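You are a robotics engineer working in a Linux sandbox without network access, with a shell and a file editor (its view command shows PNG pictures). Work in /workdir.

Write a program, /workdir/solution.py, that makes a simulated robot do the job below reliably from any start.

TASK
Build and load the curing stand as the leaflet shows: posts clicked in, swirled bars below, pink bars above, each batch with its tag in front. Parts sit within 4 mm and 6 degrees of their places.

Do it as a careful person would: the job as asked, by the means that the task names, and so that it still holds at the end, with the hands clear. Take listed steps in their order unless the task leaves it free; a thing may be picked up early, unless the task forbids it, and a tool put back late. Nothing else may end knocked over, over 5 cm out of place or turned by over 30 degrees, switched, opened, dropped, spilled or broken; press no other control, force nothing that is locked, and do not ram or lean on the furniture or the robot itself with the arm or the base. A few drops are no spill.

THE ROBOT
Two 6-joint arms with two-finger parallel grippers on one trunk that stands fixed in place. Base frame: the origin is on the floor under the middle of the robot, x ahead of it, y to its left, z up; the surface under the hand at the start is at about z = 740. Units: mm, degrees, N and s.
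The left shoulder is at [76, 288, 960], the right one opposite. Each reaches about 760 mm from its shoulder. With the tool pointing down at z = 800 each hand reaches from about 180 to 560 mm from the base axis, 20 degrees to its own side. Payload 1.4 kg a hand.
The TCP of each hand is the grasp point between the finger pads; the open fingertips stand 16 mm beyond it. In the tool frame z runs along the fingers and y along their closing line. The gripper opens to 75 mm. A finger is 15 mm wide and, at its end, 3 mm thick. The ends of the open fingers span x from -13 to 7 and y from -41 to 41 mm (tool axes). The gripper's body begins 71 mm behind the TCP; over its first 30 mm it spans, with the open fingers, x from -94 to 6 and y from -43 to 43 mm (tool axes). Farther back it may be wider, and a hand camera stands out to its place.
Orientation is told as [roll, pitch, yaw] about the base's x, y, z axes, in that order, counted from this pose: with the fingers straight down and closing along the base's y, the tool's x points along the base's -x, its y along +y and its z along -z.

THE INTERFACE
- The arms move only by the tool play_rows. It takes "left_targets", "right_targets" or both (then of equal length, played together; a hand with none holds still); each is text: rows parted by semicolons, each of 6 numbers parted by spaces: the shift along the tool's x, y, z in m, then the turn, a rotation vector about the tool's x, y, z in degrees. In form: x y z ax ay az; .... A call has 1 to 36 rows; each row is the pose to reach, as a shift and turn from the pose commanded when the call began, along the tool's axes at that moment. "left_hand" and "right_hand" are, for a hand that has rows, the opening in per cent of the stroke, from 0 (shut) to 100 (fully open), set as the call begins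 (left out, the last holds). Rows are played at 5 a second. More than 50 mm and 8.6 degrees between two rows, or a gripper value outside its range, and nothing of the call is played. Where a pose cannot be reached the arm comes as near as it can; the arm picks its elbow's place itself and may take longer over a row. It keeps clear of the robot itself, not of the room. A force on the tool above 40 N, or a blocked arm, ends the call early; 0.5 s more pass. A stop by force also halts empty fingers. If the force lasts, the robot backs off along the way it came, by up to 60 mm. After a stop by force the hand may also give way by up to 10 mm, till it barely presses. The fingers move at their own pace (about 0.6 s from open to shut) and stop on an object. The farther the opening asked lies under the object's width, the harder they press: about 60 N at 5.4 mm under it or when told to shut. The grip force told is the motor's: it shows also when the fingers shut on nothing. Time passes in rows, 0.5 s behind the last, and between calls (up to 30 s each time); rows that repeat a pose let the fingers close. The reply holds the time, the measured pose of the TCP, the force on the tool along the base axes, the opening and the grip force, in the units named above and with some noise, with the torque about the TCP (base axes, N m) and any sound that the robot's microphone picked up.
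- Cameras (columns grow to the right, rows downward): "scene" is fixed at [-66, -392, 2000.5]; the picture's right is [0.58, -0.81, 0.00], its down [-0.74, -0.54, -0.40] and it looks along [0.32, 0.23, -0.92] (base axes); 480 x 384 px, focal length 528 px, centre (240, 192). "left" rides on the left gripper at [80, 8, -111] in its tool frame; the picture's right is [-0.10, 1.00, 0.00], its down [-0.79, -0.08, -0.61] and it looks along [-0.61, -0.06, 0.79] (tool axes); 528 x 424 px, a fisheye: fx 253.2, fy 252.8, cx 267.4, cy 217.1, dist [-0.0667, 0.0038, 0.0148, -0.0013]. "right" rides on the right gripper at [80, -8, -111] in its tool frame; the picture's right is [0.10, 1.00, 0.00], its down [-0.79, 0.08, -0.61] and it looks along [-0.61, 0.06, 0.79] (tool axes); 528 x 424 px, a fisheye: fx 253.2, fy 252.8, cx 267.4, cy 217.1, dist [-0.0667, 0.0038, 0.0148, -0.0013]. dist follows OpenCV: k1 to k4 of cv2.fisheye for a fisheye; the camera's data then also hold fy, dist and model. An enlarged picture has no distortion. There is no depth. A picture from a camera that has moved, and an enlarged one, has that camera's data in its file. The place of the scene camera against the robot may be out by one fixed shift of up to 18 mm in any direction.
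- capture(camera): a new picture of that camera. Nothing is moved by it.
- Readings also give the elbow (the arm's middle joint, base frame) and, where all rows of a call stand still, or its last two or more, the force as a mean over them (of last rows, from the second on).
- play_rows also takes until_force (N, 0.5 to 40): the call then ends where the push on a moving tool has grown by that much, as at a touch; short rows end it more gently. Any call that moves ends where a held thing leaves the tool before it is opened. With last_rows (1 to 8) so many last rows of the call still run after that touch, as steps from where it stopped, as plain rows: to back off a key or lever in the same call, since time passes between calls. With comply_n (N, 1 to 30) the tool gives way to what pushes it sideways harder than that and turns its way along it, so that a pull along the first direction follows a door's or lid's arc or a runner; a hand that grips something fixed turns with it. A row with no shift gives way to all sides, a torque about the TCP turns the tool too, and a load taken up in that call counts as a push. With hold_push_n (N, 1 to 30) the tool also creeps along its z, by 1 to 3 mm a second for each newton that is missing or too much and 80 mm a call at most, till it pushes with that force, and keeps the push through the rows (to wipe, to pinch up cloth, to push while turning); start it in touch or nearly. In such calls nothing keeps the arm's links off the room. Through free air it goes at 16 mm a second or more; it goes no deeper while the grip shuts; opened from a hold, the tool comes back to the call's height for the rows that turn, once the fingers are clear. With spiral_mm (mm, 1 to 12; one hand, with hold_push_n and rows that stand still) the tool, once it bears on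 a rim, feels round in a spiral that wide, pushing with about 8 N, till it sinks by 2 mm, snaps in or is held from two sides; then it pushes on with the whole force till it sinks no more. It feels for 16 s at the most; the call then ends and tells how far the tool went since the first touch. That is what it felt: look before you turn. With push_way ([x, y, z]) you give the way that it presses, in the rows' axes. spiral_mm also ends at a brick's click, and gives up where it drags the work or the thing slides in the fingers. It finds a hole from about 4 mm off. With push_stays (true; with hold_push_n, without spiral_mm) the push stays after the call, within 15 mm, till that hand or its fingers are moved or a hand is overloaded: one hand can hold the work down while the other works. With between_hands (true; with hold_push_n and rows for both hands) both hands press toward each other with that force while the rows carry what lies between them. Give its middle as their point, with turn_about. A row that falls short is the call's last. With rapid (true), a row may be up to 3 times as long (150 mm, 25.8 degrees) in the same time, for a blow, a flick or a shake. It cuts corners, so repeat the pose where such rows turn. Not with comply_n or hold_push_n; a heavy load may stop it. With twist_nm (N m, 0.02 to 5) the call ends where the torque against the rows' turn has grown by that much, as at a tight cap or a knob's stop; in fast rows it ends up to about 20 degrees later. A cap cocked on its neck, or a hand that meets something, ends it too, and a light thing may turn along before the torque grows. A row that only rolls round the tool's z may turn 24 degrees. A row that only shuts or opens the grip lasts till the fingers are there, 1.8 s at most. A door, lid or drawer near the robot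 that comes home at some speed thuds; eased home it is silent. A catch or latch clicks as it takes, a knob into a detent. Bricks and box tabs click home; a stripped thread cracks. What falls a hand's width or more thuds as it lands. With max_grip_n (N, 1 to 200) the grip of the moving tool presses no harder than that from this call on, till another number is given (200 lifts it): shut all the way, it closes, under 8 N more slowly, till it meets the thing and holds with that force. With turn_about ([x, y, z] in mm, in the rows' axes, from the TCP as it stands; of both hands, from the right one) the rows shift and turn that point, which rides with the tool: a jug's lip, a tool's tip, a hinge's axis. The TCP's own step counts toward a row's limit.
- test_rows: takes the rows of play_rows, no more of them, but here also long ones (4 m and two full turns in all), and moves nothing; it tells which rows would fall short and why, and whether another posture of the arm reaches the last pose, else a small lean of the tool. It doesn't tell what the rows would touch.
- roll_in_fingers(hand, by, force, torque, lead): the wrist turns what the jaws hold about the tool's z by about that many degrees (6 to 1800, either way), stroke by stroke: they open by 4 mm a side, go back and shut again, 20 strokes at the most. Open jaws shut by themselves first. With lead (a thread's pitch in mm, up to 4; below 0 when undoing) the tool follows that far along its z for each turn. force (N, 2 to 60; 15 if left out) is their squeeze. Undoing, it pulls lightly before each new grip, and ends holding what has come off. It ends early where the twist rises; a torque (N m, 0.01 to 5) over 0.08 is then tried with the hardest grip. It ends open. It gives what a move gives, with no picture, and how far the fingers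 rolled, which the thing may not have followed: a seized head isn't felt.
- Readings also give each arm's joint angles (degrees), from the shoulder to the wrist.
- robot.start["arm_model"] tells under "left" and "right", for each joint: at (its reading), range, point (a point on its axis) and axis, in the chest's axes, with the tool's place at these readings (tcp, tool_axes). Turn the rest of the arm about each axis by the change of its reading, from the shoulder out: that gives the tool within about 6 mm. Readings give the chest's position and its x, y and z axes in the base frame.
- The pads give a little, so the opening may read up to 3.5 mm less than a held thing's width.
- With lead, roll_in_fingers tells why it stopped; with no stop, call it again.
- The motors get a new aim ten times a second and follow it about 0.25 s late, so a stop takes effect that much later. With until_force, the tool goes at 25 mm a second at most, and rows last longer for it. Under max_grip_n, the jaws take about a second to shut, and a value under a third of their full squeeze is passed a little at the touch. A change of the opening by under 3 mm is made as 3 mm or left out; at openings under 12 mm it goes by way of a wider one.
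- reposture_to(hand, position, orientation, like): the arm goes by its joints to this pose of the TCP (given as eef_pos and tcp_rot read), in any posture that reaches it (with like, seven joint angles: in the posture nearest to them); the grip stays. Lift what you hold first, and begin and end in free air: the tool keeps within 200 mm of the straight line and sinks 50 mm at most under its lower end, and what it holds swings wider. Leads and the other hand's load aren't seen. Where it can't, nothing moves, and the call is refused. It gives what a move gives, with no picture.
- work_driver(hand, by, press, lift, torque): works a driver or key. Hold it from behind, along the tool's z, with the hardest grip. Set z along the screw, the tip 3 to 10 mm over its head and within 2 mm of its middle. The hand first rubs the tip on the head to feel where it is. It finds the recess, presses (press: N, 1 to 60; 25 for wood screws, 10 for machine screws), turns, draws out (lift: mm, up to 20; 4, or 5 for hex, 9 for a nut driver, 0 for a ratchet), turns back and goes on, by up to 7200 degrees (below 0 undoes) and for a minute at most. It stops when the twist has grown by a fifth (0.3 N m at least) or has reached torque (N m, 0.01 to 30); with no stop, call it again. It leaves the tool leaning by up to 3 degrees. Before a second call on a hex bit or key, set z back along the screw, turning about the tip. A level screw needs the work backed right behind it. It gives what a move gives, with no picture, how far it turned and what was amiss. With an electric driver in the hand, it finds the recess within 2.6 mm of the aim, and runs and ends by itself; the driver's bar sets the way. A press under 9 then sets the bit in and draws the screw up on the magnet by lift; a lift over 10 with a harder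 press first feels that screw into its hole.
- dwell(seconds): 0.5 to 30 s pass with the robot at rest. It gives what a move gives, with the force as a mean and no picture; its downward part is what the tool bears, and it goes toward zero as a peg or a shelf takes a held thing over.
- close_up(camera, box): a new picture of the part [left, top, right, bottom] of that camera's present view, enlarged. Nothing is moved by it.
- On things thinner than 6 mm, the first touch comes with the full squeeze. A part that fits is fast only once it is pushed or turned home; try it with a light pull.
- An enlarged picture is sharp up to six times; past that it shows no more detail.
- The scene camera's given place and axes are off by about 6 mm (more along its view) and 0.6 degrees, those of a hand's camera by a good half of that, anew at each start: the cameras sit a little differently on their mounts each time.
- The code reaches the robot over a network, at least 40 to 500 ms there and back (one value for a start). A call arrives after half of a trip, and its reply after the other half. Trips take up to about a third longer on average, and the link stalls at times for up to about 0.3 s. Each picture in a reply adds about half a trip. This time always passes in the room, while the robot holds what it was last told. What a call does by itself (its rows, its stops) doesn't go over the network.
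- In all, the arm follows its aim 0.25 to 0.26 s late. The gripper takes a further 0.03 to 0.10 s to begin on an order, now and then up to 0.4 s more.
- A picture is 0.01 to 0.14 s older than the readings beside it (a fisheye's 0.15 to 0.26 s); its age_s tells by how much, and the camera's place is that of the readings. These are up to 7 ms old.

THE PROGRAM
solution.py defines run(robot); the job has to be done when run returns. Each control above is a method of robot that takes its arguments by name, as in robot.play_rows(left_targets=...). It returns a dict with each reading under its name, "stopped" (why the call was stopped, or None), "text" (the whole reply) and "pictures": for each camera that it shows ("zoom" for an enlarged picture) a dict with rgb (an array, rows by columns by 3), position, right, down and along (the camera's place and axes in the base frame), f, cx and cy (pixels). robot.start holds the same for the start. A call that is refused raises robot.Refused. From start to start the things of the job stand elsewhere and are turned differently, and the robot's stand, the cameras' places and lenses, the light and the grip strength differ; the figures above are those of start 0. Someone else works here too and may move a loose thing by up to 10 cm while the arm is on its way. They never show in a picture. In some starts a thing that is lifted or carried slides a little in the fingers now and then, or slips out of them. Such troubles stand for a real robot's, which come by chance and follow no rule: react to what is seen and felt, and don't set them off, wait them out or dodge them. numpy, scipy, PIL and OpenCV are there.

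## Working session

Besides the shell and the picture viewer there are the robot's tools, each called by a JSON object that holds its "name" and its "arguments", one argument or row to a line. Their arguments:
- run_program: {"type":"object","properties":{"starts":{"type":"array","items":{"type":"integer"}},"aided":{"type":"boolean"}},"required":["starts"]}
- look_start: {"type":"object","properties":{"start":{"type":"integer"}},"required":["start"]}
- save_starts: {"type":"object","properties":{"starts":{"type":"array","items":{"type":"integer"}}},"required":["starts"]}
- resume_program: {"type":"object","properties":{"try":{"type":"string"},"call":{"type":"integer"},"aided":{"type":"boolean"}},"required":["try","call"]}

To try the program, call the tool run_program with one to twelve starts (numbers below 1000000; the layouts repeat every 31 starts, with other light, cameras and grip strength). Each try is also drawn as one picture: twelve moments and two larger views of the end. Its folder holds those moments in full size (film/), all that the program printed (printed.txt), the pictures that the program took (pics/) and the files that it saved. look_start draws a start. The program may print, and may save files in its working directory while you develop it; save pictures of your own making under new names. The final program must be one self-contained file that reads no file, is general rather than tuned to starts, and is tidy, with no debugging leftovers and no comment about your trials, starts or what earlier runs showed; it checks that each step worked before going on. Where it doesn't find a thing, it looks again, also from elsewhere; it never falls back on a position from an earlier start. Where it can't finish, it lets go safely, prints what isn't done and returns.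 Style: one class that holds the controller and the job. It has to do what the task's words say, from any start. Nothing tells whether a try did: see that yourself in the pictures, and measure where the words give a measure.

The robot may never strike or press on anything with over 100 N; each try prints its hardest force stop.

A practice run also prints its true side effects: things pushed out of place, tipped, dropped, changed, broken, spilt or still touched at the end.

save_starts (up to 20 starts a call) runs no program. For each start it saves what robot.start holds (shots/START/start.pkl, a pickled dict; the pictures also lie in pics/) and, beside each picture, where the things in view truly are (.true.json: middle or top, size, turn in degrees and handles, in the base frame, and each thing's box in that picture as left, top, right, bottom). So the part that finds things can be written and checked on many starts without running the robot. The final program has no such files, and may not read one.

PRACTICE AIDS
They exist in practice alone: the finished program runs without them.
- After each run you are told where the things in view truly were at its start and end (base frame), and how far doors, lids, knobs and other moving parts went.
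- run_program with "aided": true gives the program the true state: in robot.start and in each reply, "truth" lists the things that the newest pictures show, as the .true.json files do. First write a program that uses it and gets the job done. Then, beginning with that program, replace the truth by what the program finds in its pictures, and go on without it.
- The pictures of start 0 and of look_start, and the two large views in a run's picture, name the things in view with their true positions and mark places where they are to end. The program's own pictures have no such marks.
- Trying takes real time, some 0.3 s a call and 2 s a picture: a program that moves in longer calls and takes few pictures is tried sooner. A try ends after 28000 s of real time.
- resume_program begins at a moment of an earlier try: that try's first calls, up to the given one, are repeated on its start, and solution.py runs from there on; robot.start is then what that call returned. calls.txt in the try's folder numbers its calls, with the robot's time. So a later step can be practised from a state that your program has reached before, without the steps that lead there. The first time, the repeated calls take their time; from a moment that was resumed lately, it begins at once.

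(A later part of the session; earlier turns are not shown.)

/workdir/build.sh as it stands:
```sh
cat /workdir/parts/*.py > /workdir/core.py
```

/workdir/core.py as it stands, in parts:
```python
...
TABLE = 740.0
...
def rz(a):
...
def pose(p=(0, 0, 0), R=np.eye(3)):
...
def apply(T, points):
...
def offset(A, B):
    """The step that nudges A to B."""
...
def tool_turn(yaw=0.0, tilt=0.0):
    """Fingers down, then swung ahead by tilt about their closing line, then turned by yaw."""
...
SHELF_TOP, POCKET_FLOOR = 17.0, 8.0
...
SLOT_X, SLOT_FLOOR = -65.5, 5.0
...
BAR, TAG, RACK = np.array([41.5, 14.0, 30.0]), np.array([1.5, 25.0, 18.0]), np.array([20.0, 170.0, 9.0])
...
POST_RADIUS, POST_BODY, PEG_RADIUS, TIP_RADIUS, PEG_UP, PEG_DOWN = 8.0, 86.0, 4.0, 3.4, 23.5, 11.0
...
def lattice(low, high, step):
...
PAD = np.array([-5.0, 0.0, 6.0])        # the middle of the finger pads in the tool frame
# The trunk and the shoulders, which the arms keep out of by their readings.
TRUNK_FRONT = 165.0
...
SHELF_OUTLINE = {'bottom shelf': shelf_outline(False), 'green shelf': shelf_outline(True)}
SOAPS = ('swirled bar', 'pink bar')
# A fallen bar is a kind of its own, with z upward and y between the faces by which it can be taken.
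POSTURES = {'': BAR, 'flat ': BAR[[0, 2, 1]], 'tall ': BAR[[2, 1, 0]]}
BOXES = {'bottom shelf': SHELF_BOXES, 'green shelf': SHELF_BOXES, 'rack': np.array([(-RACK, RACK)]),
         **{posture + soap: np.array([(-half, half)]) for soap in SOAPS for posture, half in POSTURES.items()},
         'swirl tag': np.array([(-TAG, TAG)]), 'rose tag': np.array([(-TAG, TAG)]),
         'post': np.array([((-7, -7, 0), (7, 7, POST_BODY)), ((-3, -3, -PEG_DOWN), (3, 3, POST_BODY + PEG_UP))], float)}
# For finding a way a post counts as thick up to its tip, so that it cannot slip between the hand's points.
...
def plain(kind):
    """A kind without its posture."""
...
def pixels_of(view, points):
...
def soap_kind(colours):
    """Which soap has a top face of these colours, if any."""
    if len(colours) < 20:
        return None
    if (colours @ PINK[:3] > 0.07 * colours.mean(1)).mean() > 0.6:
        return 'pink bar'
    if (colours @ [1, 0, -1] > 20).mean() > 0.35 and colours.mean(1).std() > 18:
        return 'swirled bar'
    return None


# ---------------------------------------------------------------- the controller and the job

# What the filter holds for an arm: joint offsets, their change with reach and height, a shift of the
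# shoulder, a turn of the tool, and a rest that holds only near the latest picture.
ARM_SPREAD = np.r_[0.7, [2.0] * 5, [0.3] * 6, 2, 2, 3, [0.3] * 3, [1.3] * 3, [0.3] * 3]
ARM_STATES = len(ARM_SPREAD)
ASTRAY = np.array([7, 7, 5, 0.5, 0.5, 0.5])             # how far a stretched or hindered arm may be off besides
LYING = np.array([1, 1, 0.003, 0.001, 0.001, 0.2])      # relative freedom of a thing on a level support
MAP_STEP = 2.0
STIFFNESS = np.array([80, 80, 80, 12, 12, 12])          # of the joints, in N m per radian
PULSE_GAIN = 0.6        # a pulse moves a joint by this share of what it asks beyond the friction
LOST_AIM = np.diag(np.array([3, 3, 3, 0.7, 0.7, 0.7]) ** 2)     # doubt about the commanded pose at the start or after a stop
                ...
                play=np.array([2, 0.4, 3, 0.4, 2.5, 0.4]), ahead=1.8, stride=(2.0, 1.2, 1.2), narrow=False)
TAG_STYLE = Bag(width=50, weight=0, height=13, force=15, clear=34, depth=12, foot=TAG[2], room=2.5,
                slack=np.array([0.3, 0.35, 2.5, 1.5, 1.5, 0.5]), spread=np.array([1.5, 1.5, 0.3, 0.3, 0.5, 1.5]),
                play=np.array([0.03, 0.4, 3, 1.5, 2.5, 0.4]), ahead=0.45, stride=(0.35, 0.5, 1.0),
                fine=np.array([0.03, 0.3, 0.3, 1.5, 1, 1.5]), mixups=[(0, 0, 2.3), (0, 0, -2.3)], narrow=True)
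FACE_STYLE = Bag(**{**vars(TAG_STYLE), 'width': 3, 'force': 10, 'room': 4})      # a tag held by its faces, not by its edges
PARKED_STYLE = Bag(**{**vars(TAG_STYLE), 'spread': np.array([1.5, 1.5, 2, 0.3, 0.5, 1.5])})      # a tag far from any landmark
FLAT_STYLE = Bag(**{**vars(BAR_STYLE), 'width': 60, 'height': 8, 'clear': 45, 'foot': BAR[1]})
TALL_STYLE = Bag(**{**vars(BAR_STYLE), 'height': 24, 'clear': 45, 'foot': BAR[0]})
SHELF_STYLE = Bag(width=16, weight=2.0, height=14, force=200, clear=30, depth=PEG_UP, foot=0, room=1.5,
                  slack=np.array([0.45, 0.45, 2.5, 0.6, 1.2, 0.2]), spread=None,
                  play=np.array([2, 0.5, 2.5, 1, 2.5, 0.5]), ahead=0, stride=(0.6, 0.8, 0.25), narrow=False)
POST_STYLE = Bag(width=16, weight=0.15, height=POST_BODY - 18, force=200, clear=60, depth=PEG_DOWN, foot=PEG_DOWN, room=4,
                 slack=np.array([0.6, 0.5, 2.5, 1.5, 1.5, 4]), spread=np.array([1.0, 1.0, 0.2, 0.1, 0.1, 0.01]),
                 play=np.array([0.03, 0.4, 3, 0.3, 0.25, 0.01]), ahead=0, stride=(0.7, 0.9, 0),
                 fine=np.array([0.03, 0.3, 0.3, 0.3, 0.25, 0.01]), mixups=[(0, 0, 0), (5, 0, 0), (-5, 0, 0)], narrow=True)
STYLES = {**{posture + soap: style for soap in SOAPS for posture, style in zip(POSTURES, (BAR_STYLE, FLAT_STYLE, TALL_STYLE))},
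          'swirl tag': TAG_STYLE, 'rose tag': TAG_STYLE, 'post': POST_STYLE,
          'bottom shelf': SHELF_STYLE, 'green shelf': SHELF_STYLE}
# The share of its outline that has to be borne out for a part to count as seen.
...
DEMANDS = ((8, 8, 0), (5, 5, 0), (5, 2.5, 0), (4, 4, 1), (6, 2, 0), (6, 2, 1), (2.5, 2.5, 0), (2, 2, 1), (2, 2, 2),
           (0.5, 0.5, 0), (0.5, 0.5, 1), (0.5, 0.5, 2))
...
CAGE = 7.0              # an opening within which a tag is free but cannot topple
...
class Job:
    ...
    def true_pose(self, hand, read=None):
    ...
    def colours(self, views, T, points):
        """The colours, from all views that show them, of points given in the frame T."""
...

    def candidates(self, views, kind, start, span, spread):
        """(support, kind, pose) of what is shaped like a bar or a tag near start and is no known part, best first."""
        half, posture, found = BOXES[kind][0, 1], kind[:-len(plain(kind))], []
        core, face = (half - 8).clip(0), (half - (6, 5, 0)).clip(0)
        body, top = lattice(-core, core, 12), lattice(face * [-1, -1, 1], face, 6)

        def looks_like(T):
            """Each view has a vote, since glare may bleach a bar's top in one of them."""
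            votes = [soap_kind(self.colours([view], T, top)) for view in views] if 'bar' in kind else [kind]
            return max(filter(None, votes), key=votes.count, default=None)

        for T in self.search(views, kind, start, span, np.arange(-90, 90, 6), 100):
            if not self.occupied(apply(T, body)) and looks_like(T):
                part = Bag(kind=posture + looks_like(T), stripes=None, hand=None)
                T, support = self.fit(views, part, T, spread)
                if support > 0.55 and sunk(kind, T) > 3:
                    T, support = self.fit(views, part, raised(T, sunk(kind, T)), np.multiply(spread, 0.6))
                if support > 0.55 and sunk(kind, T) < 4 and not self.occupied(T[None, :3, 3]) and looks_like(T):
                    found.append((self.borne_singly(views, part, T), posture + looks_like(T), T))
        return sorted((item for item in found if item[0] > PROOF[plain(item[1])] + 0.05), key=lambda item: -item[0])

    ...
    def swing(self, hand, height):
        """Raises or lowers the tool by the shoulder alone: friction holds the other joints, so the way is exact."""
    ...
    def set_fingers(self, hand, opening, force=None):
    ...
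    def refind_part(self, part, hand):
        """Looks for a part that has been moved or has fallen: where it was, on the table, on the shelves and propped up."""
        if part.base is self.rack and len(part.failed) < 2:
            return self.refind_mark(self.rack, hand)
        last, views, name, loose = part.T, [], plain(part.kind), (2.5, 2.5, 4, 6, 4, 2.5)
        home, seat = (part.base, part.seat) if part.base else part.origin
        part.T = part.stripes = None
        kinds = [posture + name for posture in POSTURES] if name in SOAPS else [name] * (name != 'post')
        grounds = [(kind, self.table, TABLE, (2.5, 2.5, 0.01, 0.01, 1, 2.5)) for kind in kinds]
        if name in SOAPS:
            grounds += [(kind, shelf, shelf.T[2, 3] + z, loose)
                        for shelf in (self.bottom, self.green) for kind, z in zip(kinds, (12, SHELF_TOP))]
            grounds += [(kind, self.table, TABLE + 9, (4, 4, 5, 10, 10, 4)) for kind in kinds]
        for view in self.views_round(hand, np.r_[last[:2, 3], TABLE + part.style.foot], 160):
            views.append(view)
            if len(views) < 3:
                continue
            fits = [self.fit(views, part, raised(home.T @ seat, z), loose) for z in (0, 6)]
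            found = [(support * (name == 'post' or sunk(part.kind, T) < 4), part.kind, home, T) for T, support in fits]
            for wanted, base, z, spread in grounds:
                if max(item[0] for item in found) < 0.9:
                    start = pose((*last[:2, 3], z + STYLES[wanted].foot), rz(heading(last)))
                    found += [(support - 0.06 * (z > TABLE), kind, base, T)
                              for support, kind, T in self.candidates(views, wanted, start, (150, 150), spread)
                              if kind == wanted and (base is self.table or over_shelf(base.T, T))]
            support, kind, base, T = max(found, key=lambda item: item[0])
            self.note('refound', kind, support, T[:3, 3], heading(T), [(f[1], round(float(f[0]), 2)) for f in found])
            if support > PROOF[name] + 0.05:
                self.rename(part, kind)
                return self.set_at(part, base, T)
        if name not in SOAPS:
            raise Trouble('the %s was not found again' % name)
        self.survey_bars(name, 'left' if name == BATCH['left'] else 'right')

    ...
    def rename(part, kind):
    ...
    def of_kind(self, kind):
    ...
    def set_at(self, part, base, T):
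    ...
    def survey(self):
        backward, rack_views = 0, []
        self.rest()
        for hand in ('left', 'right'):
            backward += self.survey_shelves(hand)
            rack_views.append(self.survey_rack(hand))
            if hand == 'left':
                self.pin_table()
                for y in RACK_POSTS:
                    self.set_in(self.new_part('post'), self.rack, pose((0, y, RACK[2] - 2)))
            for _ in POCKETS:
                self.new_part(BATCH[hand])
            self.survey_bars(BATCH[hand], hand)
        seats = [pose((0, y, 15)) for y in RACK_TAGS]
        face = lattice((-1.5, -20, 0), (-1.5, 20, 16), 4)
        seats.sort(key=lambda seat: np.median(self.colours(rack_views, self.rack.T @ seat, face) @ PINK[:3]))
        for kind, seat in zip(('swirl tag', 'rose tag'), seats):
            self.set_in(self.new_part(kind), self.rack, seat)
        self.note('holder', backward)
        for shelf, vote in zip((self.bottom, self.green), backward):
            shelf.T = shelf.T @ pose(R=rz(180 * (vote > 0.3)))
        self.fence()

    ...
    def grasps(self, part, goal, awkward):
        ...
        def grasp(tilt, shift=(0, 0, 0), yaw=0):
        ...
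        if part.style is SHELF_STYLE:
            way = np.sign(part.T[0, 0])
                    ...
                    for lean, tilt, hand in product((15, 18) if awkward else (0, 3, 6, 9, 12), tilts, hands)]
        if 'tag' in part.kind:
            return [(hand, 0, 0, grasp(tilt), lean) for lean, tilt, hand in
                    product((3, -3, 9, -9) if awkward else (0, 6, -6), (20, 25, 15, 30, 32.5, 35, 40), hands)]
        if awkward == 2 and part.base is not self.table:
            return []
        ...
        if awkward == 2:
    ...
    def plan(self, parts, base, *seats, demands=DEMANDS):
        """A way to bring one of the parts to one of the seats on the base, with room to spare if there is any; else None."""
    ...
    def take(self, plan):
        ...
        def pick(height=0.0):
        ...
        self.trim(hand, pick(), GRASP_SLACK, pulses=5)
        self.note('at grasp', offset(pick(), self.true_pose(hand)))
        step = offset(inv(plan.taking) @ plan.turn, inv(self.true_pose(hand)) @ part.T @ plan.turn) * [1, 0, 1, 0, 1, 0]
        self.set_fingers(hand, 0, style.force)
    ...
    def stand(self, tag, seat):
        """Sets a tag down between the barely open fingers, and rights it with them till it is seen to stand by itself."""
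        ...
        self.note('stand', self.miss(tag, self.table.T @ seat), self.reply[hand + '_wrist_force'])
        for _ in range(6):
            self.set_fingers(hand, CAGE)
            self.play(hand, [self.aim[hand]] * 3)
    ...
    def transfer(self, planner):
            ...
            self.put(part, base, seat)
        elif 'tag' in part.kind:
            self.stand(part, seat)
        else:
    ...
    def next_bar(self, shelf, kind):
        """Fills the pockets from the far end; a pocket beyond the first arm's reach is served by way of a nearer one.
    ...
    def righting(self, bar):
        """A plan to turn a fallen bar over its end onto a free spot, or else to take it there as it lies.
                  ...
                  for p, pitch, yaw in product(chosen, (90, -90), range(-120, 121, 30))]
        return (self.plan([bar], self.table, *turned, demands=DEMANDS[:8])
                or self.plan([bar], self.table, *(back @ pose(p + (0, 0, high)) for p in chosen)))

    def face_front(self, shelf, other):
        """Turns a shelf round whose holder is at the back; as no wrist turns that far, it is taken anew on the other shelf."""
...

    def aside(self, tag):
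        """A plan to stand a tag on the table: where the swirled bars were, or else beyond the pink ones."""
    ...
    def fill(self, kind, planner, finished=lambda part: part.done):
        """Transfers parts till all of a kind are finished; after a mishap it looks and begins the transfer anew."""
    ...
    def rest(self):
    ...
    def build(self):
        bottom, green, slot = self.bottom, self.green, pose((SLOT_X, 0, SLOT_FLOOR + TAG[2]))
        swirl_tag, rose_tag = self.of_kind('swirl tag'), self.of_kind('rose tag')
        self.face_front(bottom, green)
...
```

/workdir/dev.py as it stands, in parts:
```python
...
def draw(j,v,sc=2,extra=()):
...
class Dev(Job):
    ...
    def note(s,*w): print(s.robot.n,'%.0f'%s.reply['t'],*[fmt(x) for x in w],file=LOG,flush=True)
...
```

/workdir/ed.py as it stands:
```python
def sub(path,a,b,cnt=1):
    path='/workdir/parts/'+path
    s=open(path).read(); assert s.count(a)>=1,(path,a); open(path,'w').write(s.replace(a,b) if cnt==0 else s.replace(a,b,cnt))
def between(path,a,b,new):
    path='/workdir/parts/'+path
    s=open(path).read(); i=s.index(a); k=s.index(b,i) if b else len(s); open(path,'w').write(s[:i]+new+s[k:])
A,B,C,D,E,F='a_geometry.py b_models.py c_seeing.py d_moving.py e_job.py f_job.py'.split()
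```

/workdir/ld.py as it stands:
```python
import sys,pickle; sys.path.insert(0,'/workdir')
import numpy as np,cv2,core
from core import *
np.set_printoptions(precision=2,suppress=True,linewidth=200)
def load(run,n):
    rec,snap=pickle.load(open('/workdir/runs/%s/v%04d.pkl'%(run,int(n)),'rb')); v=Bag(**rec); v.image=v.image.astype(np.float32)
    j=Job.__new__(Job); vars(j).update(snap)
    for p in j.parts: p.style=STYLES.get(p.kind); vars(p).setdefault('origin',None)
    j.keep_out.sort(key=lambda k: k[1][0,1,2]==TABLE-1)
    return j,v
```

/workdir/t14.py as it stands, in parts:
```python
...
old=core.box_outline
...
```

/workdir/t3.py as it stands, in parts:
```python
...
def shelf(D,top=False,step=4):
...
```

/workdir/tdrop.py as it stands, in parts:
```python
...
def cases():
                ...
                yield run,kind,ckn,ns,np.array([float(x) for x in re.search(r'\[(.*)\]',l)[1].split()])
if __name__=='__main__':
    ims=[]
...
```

View /workdir/v/m.jpg

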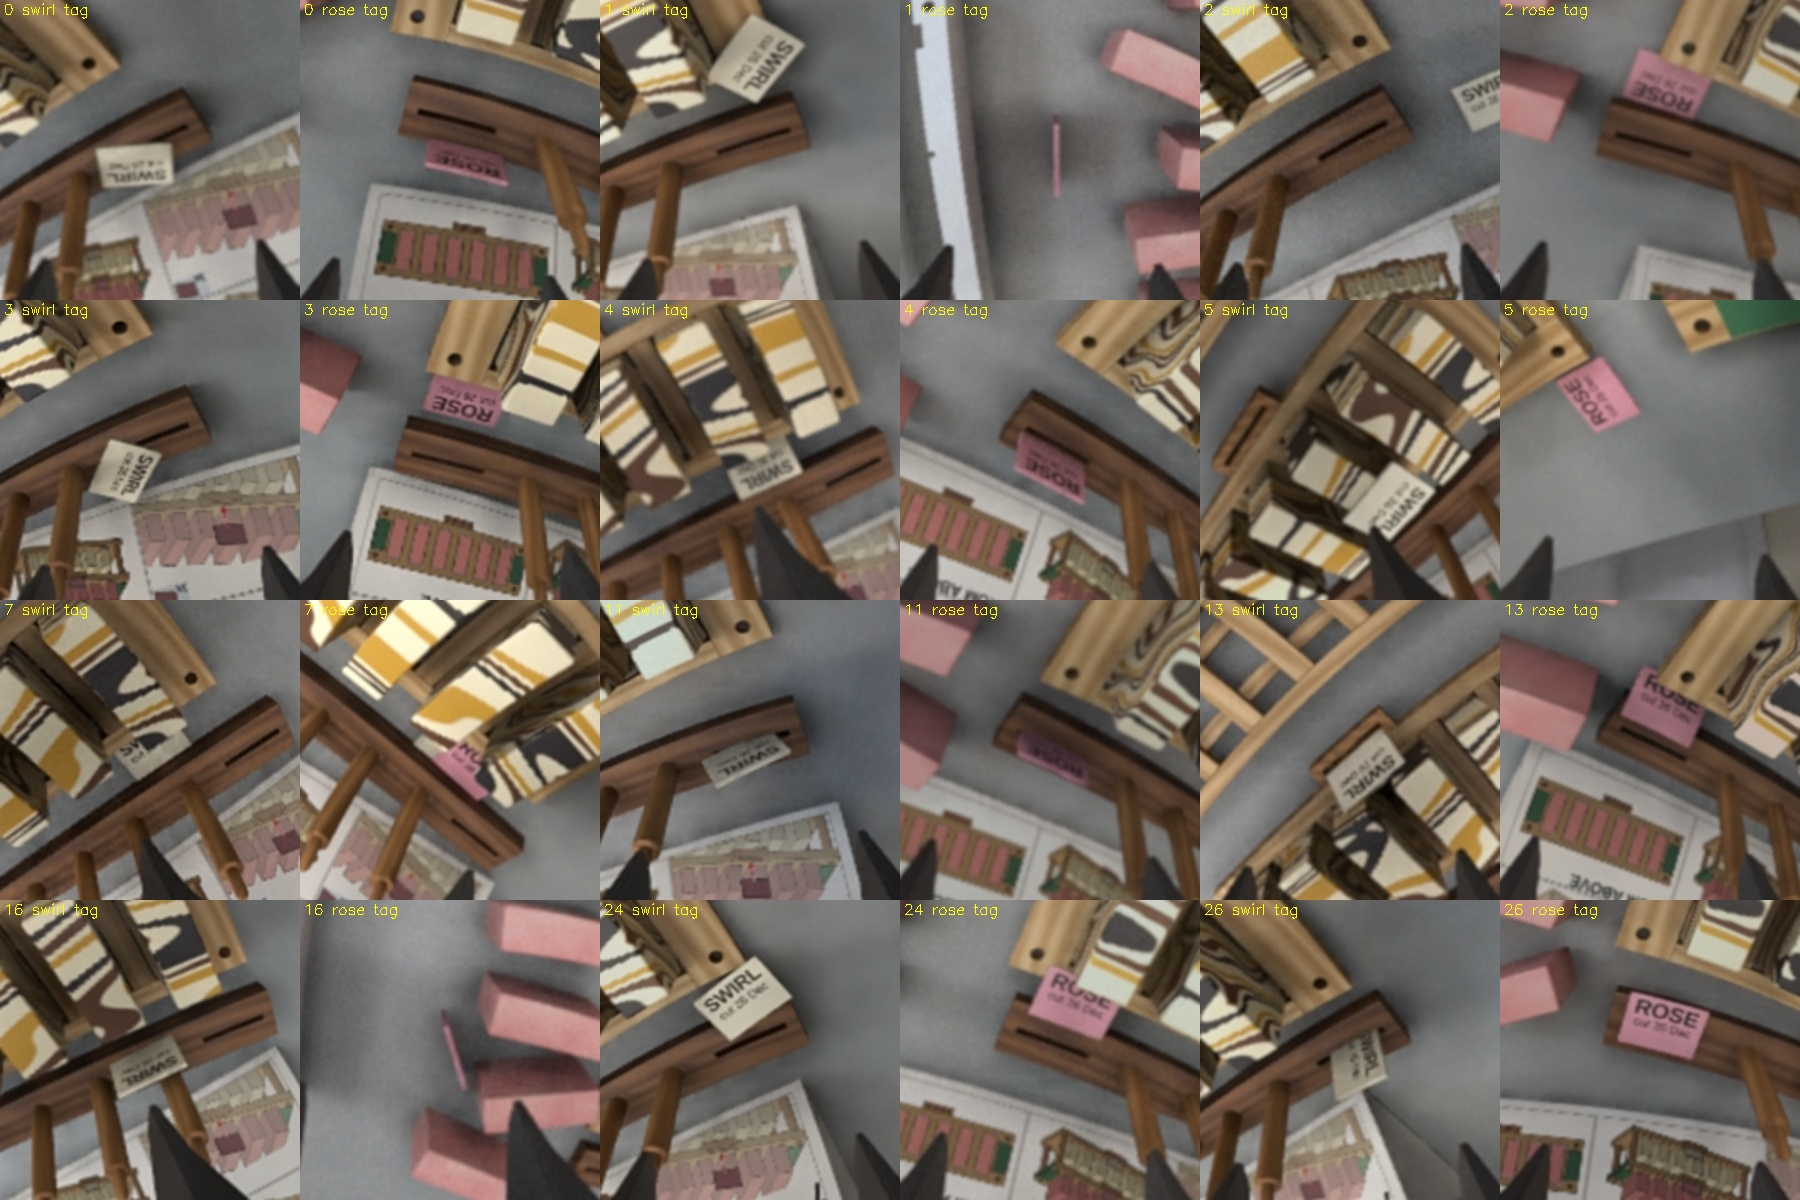

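```bash
cd /workdir && cat > e45.py <<'EOF'
from ed import *
sub(B,'''SOAPS = ('swirled bar', 'pink bar')
# A fallen bar is a kind of its own, with z upward and y between the faces by which it can be taken.
''','''SOAPS, TAGS = ('swirled bar', 'pink bar'), ('swirl tag', 'rose tag')
# A fallen bar or tag is a kind of its own, with z upward and y between the faces by which it can be taken.
# A flat tag has its top edge at +x.
''')
sub(B,'''         'swirl tag': np.array([(-TAG, TAG)]), 'rose tag': np.array([(-TAG, TAG)]),
''','''         **{posture + tag: np.array([(-half, half)]) for tag in TAGS for posture, half in (('', TAG), ('flat ', TAG[::-1]))},
''')
sub(B,'''        return 'swirled bar'
    return None
''','''        return 'swirled bar'
    return None


def tag_kind(colours):
    """Which tag has a face of these colours, if any."""
    if len(colours) < 20:
        return None
    red, green, blue = np.log(np.percentile(colours, 75, axis=0).clip(1))
    if blue - green > 0.1 and red - green > 0.2:
        return 'rose tag'
    if 0.05 < green - blue < 0.3 and abs(red - green) < 0.1:
        return 'swirl tag'
    return None
''')
sub(C,'''TAG_STYLE = Bag(width=50, weight=0, height=13, force=15, clear=34, depth=12, foot=TAG[2], room=2.5,
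                slack=np.array([0.3, 0.35, 2.5, 1.5, 1.5, 0.5]), spread=np.array([1.5, 1.5, 0.3, 0.3, 0.5, 1.5]),''','''TAG_STYLE = Bag(width=50, weight=0, height=13, force=15, clear=34, depth=12, foot=TAG[2], room=2.5,
                slack=np.array([0.3, 0.35, 2.5, 1.5, 1.5, 0.5]), spread=np.array([1.5, 1.5, 2, 0.3, 0.5, 1.5]),''')
between(C,"FACE_STYLE = Bag(","FLAT_STYLE = Bag(",'''RACKED_STYLE = Bag(**{**vars(TAG_STYLE), 'spread': np.array([1.5, 1.5, 0.3, 0.3, 0.5, 1.5])})      # a tag in the rack
FACE_STYLE = Bag(**{**vars(RACKED_STYLE), 'width': 3, 'force': 10, 'room': 4})    # a tag held by its faces, not by its edges
FLAT_TAG_STYLE = Bag(**{**vars(TAG_STYLE), 'height': -TAG[0], 'foot': TAG[0], 'room': -1.5,
                        'play': np.array([1.5, 0.4, 1, 1, 2, 0.4])})
''')
sub(C,'''          'swirl tag': TAG_STYLE, 'rose tag': TAG_STYLE, 'post': POST_STYLE,
          'bottom shelf': SHELF_STYLE, 'green shelf': SHELF_STYLE}''','''          **{posture + tag: style for tag in TAGS for posture, style in zip(POSTURES, (TAG_STYLE, FLAT_TAG_STYLE))},
          'post': POST_STYLE, 'bottom shelf': SHELF_STYLE, 'green shelf': SHELF_STYLE}''')
sub(C,'''            votes = [soap_kind(self.colours([view], T, top)) for view in views] if 'bar' in kind else [kind]
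''','''            judge = soap_kind if 'bar' in kind else tag_kind
            votes = [kind] if kind in TAGS else [judge(self.colours([view], T, top)) for view in views]
''')
sub(C,'''    def candidates(self, views,''','''    def print_side(self, views, T):
        """How much darker the big print makes a flat tag toward its +x than toward its -x."""
        bands = [lattice((x - 3, -16, TAG[0]), (x + 3, 16, TAG[0]), 2) for x in (-9, 9)]
        shades = [[self.colours([view], T, band).mean(1) for band in bands] for view in views]
        return np.median([np.log(back.mean() / front.mean()) for back, front in shades if len(back) and len(front)] or 0)

    def candidates(self, views,''')
sub(E,'''        kinds = [posture + name for posture in POSTURES] if name in SOAPS else [name] * (name != 'post')
''','''        kinds = [posture + name for posture in POSTURES if posture + name in BOXES and name != 'post']
''')
sub(E,'''            grounds += [(kind, self.table, TABLE + 9, (4, 4, 5, 10, 10, 4)) for kind in kinds]
''','''            grounds += [(kind, self.table, TABLE + 9, propped) for kind in kinds]
        if name in TAGS:
            tops = [TABLE + 2 * RACK[2]] + [shelf.T[2, 3] + POCKET_FLOOR + 2 * BAR[2] for shelf in (self.bottom, self.green)]
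            grounds += [(name, self.rack, tops[0], loose)] + [(kinds[1], self.table, z, propped) for z in tops]
''')
sub(E,'''        last, views, name, loose = part.T, [], plain(part.kind), (2.5, 2.5, 4, 6, 4, 2.5)
''','''        last, views, name, loose, propped = part.T, [], plain(part.kind), (2.5, 2.5, 4, 6, 4, 2.5), (4, 4, 5, 10, 10, 4)
''')
sub(E,'''                self.rename(part, kind)
                return self.set_at(part, base, T)''','''                self.rename(part, kind)
                reverse = part.style is FLAT_TAG_STYLE and self.print_side(views, T) < 0
                return self.set_at(part, base, T @ pose(R=rz(180 * reverse)))''')
sub(E,"zip(('swirl tag', 'rose tag'), seats)","zip(TAGS, seats)")
sub(F,'''        if 'tag' in part.kind:
            return [(hand, 0, 0, grasp(tilt), lean) for lean, tilt, hand in
                    product((3, -3, 9, -9) if awkward else (0, 6, -6), (20, 25, 15, 30, 32.5, 35, 40), hands)]
''','''        if part.style is FLAT_TAG_STYLE:        # the fingertips go down to the ground; only the top edge may come up
            if abs(goal[2, 0]) < 0.5:
                ways = product((0, 9, -9), (20, 10, 30, 0, 38, -10), (0, 180))
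            else:
                ways = ((8, 45, 180), (8, -35, 0)) * (goal[2, 0] > 0) if False else [(8, 45, 180), (8, -35, 0)] * int(goal[2, 0] > 0)
            return [(hand, 0, 0, grasp(tilt, (x, 0, -min(TIPS @ tool_turn(0, tilt)[2])), yaw), 0)
                    for (x, tilt, yaw), hand in product(ways, hands)]
        if 'tag' in part.kind:
            return [(hand, flip, 0, grasp(tilt), lean) for flip, lean, tilt, hand in
                    product((0, 180), (3, -3, 9, -9) if awkward else (0, 6, -6), (20, 25, 15, 30, 32.5, 35, 40), hands)]
'''.replace("((8, 45, 180), (8, -35, 0)) * (goal[2, 0] > 0) if False else ",""))
sub(B,'''# The trunk and the shoulders,''','''TIPS = np.array([(4.5, 0, 16), (-9, 0, 16)]) - PAD      # the corners of the fingertips, seen from there
# The trunk and the shoulders,''')
sub(F,'''        self.note('at grasp', offset(pick(), self.true_pose(hand)))
''','''        if style is FLAT_TAG_STYLE:
            self.swing(hand, min(offset(self.true_pose(hand), pick())[2], 0) - 2)
        self.note('at grasp', offset(pick(), self.true_pose(hand)))
''')
sub(F,'''        for _ in range(6):
            self.set_fingers(hand, CAGE)''','''        if tag.style is not FACE_STYLE:
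            return
        for _ in range(6):
            self.set_fingers(hand, CAGE)''')
sub(F,'''        elif 'tag' in part.kind:
            self.stand(part, seat)''','''        elif part.style is FACE_STYLE or part.style is FLAT_TAG_STYLE and seat[2, 0] > 0.5:
            self.stand(part, seat)''')
sub(F,'''                or self.plan([bar], self.table, *(back @ pose(p + (0, 0, high)) for p in chosen)))''','''                or self.plan([bar], self.table, *level))''')
sub(F,'''        return (self.plan([bar], self.table, *turned, demands=DEMANDS[:8])''','''        level = [back @ pose(p + (0, 0, high), rz(yaw)) for p, yaw in product(chosen, (90, -90) if 'tag' in bar.kind else (0,))]
        return (self.plan([bar], self.table, *turned, demands=DEMANDS[:8])''')
between(F,"        swirl_tag, rose_tag = self.of_kind","        self.rest()\n\n    def work",'''        swirl_tag, rose_tag = (self.of_kind(kind)[0] for kind in TAGS)
        swirl_tag.style, rose_tag.style = RACKED_STYLE, FACE_STYLE
        self.face_front(bottom, green)
        self.face_front(green, bottom)
        self.fill('swirled bar', lambda: self.next_bar(bottom, 'swirled bar'))
        self.fill('swirl tag', lambda: self.next_tag(swirl_tag, bottom))
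        # The built stand bars the way to the rack, so the rose tag waits on the table for its turn.
        self.fill('rose tag', lambda: self.next_tag(rose_tag, self.table), lambda tag: tag.base is self.table and tag.kind in TAGS)
        rose_tag.style = TAG_STYLE
        self.fill('post', self.next_post)
        self.fill('green shelf', lambda: self.plan([green], bottom, pose((0, 0, SHELF_TOP + POST_BODY))))
        self.fill('pink bar', lambda: self.next_bar(green, 'pink bar'))
        self.fill('rose tag', lambda: self.next_tag(rose_tag, green))
''')
sub(F,"        bottom, green, slot = self.bottom, self.green, pose((SLOT_X, 0, SLOT_FLOOR + TAG[2]))\n","        bottom, green = self.bottom, self.green\n")
sub(F,'''    def aside(self, tag):''','''    def next_tag(self, tag, base):
        if tag.style is FLAT_TAG_STYLE:
            return self.righting(tag)
        return self.aside(tag) if base is self.table else self.plan([tag], base, pose((SLOT_X, 0, SLOT_FLOOR + TAG[2])))

    def aside(self, tag):''')
EOF
python3 e45.py && sh build.sh && cat > tdrop2.py <<'EOF'
import sys,time; sys.path.insert(0,'/workdir')
from tdrop import *
from dev import draw
from multiprocessing import Pool
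cv2.setNumThreads(1)
def one(c):
    run,kind,ckn,ns,p=c
    j=load(run,ns[-1])[0]; vs=[load(run,n)[1] for n in ns]; log=[]; j.note=lambda *w: log.append(w)
    ck=pickle.load(open('/workdir/runs/%s/ck%04d_dropped.pkl'%(run,ckn),'rb'))
    tag=[q for q in j.parts if q.kind==kind][0]; old=[q for q in ck['parts'] if q.kind==kind][0]
    tag.T=old.T; tag.base=None; tag.style=FACE_STYLE if 'rose' in kind else RACKED_STYLE
    j.views_round=lambda *a: iter(vs); t=time.time(); out='%s %s: '%(run[9:],kind)
    try:
        j.refind_part(tag,vs[0].hand); w=log[-1]
        out+='%s %.2f %s tilt %.0f side %.2f (%.0fs)'%(tag.kind,w[2],tag.T[:3,3].round(),np.degrees(np.arccos(tag.T[2,2])),j.print_side(vs,tag.T),time.time()-t); t=time.time()
        if len(sys.argv)>1:
            pl=j.next_tag(tag,j.table if 'rose' in kind else j.bottom); w=log[-1]
            out+=' PLAN %s (%.0fs)'%('%s tilt %.0f spare %s up %.0f to %s'%(w[3],w[8],w[16],pl.seat[2,0],(pl.base.T@pl.seat)[:2,3].round()) if pl else None,time.time()-t)
    except Trouble as e: out+='NOT FOUND %s (%.0fs)'%([(w[1][:4],round(w[2],2)) for w in log],time.time()-t)
    v=vs[0]; u=pixels_of(v,np.r_[p[:2],760.] if tag.T is None else tag.T[:3,3]); u=np.clip(u,(75,75),(453,349)).astype(int)
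    j.parts=[q for q in j.parts]; im=draw(j,v)
    if tag.T is not None and 'flat' in tag.kind: cv2.circle(im,tuple((2*pixels_of(v,apply(tag.T,(18,0,1.5)))).astype(int).tolist()),4,(0,255,0),-1)
    im=im[2*u[1]-150:2*u[1]+150,2*u[0]-150:2*u[0]+150].copy(); cv2.putText(im,run[9:]+' '+tag.kind,(3,14),0,.5,(0,255,255))
    print(out,flush=True); return im
if __name__=='__main__':
    ims=Pool(2).map(one,list(cases()),1)
    cv2.imwrite('v/m.jpg',np.vstack([np.hstack(ims[k:k+6]) for k in range(0,24,6)]))
EOF
cp log.txt /tmp/ 2>/dev/null; time OMP_NUM_THREADS=1 OPENBLAS_NUM_THREADS=1 timeout 550 python3 tdrop2.py
```

```text
0 rose tag: rose tag 0.93 [ 535. -241.  777.] tilt 1 side -0.37 (9s)
0 swirl tag: flat swirl tag 0.94 [549.  -3. 760.] tilt 2 side 0.35 (15s)
1 rose tag: rose tag 1.00 [ 374. -325.  758.] tilt 1 side 0.01 (4s)
1 swirl tag: flat swirl tag 0.93 [507. 195. 759.] tilt 0 side 0.27 (12s)
2 swirl tag: flat swirl tag 1.00 [535. 189. 742.] tilt 0 side 0.39 (5s)
3 swirl tag: flat swirl tag 0.94 [607.  79. 761.] tilt 3 side 0.36 (15s)
3 rose tag: rose tag 0.93 [ 459. -304.  758.] tilt 1 side 0.21 (3s)
4 swirl tag: flat swirl tag 0.85 [503. 159. 753.] tilt 19 side 0.10 (16s)
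4 rose tag: rose tag 1.00 [541. -50. 777.] tilt 4 side -0.12 (0s)
2 rose tag: NOT FOUND [('rose', np.float64(0.41)), ('rose', np.float64(0.31)), ('rose', np.float64(0.4))] (45s)
5 rose tag: flat rose tag 1.00 [367. 122. 742.] tilt 0 side 0.41 (2s)
7 swirl tag: flat swirl tag 1.00 [502.  15. 741.] tilt 0 side 0.41 (2s)
5 swirl tag: flat swirl tag 0.94 [431. -50. 812.] tilt 2 side 0.30 (14s)
11 swirl tag: swirl tag 0.92 [535. 163. 767.] tilt 14 side -0.42 (0s)
11 rose tag: rose tag 0.97 [520. -98. 765.] tilt 2 side -0.15 (0s)
13 swirl tag: swirl tag 0.83 [529. 204. 755.] tilt 9 side -0.00 (17s)
13 rose tag: rose tag 0.92 [558.  79. 771.] tilt 4 side -0.23 (21s)
16 swirl tag: swirl tag 0.93 [314.  66. 758.] tilt 6 side 0.20 (4s)
16 rose tag: rose tag 0.97 [ 437. -224.  758.] tilt 0 side -0.49 (3s)
7 rose tag: NOT FOUND [('rose', np.float64(0.0)), ('rose', np.float64(0.0)), ('rose', np.float64(0.0))] (57s)
24 swirl tag: swirl tag 0.92 [532. -14. 779.] tilt 6 side -0.43 (11s)
26 swirl tag: swirl tag 0.83 [530. -57. 766.] tilt 5 side -0.50 (20s)
26 rose tag: NOT FOUND [('rose', np.float64(0.53))] (18s)
24 rose tag: NOT FOUND [('rose', np.float64(0.25)), ('rose', np.float64(0.28)), ('rose', np.float64(0.29))] (59s)
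real	3m7.300s
user	5m45.297s
sys	0m2.371s
```

```bash
cd /workdir; ls; diff -rq parts parts_bak19; wc -l parts/*.py solution.py final_067.py
```

```text
__pycache__
an1.py
an2.py
an3.py
arr.py
bench.py
bench_rake.py
build.sh
calls.py
chk.py
core.py
core_run031.py
core_run033.py
core_run039.py
core_run042.py
crop.py
ctl0.py
desc.py
dev.py
dry.py
dry.sh
dry2.py
dry3.py
dry4.py
dry5.py
dry6.py
dryck.py
ds.py
e14.py
e15.py
e16.py
e17.py
e18.py
e19.py
e20.py
e21.py
e22.py
e23.py
e24.py
e25.py
e26.py
e27.py
e28.py
e29.py
e30.py
e31.py
e32.py
e33.py
e34.py
e35.py
e36.py
e37.py
e37b.py
e38.py
e39.py
e40.py
e41.py
e42.py
e43.py
e44.py
e45.py
ed.py
exp1.py
exp2.py
exp3.py
exp4.py
fb.py
final.py
final_057.py
final_065.py
final_067.py
fo.py
fo2.py
front.py
ft.py
gc.py
gs.py
kin.py
ld.py
leans.py
lg.sh
lib0.py
ln.py
log.txt
log6.pkl
mkfinal.py
mkres.sh
mkx.py
mont.py
off.py
parts
parts_bak1
parts_bak10
parts_bak11
parts_bak12
parts_bak13
parts_bak14
parts_bak15
parts_bak16
parts_bak17
parts_bak18
parts_bak19
parts_bak2
parts_bak3
parts_bak4
parts_bak5
parts_bak6
parts_bak7
parts_bak8
parts_bak9
pics
pk.py
posts_only.py
probe.py
pulses.pkl
rows.py
runs
seen.py
shots
sl.py
sm.sh
solution.py
st.py
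start0
stress.py
sups.py
sv.pkl
t1.py
t10.py
t11.py
t12.py
t13.py
t136.py
t139.py
t14.py
t2.py
t20.py
t201.py
t201b.py
t201c.py
t201d.py
t21.py
t22.py
t23.py
t25.py
t3.py
t4.py
t48.py
t48b.py
t5.py
t6.py
t7.py
t79.py
t79b.py
t8.py
t9.py
taim.py
taim2.py
tas.py
tc2.py
tc3.py
tc4.py
tcal.py
tdrop.py
tdrop2.py
tedge.py
tend.py
tflat.py
tfol.py
tfoot.py
tfree.py
tfz.py
tg.py
tg2.py
tg3.py
tga.py
tgrip.py
thold.py
tj3.py
tj4.py
tj5.py
tl.py
tosc.py
tp2.py
tp3.py
tpo.py
tpost.py
tsight.py
tsp.py
tsp2.py
tsp3.py
tsup.py
tsv.py
tsv2.py
ttag.py
ttr.py
tturn.py
tturn2.py
tturn3.py
tyaw.py
v
v1.py
v10.py
v11.py
v2.py
v3.py
v4.py
v5.py
v6.py
v7.py
v8.py
v9.py
vis0.py
w1.py
w2.py
w3.py
whole.py
z1.py
zc.py
Files parts/b_models.py and parts_bak19/b_models.py differ
Files parts/c_seeing.py and parts_bak19/c_seeing.py differ
Files parts/e_job.py and parts_bak19/e_job.py differ
Files parts/f_job.py and parts_bak19/f_job.py differ
   133 parts/a_geometry.py
   374 parts/b_models.py
   488 parts/c_seeing.py
   256 parts/d_moving.py
   181 parts/e_job.py
   674 parts/f_job.py
  1991 solution.py
  1991 final_067.py
  6088 total
```

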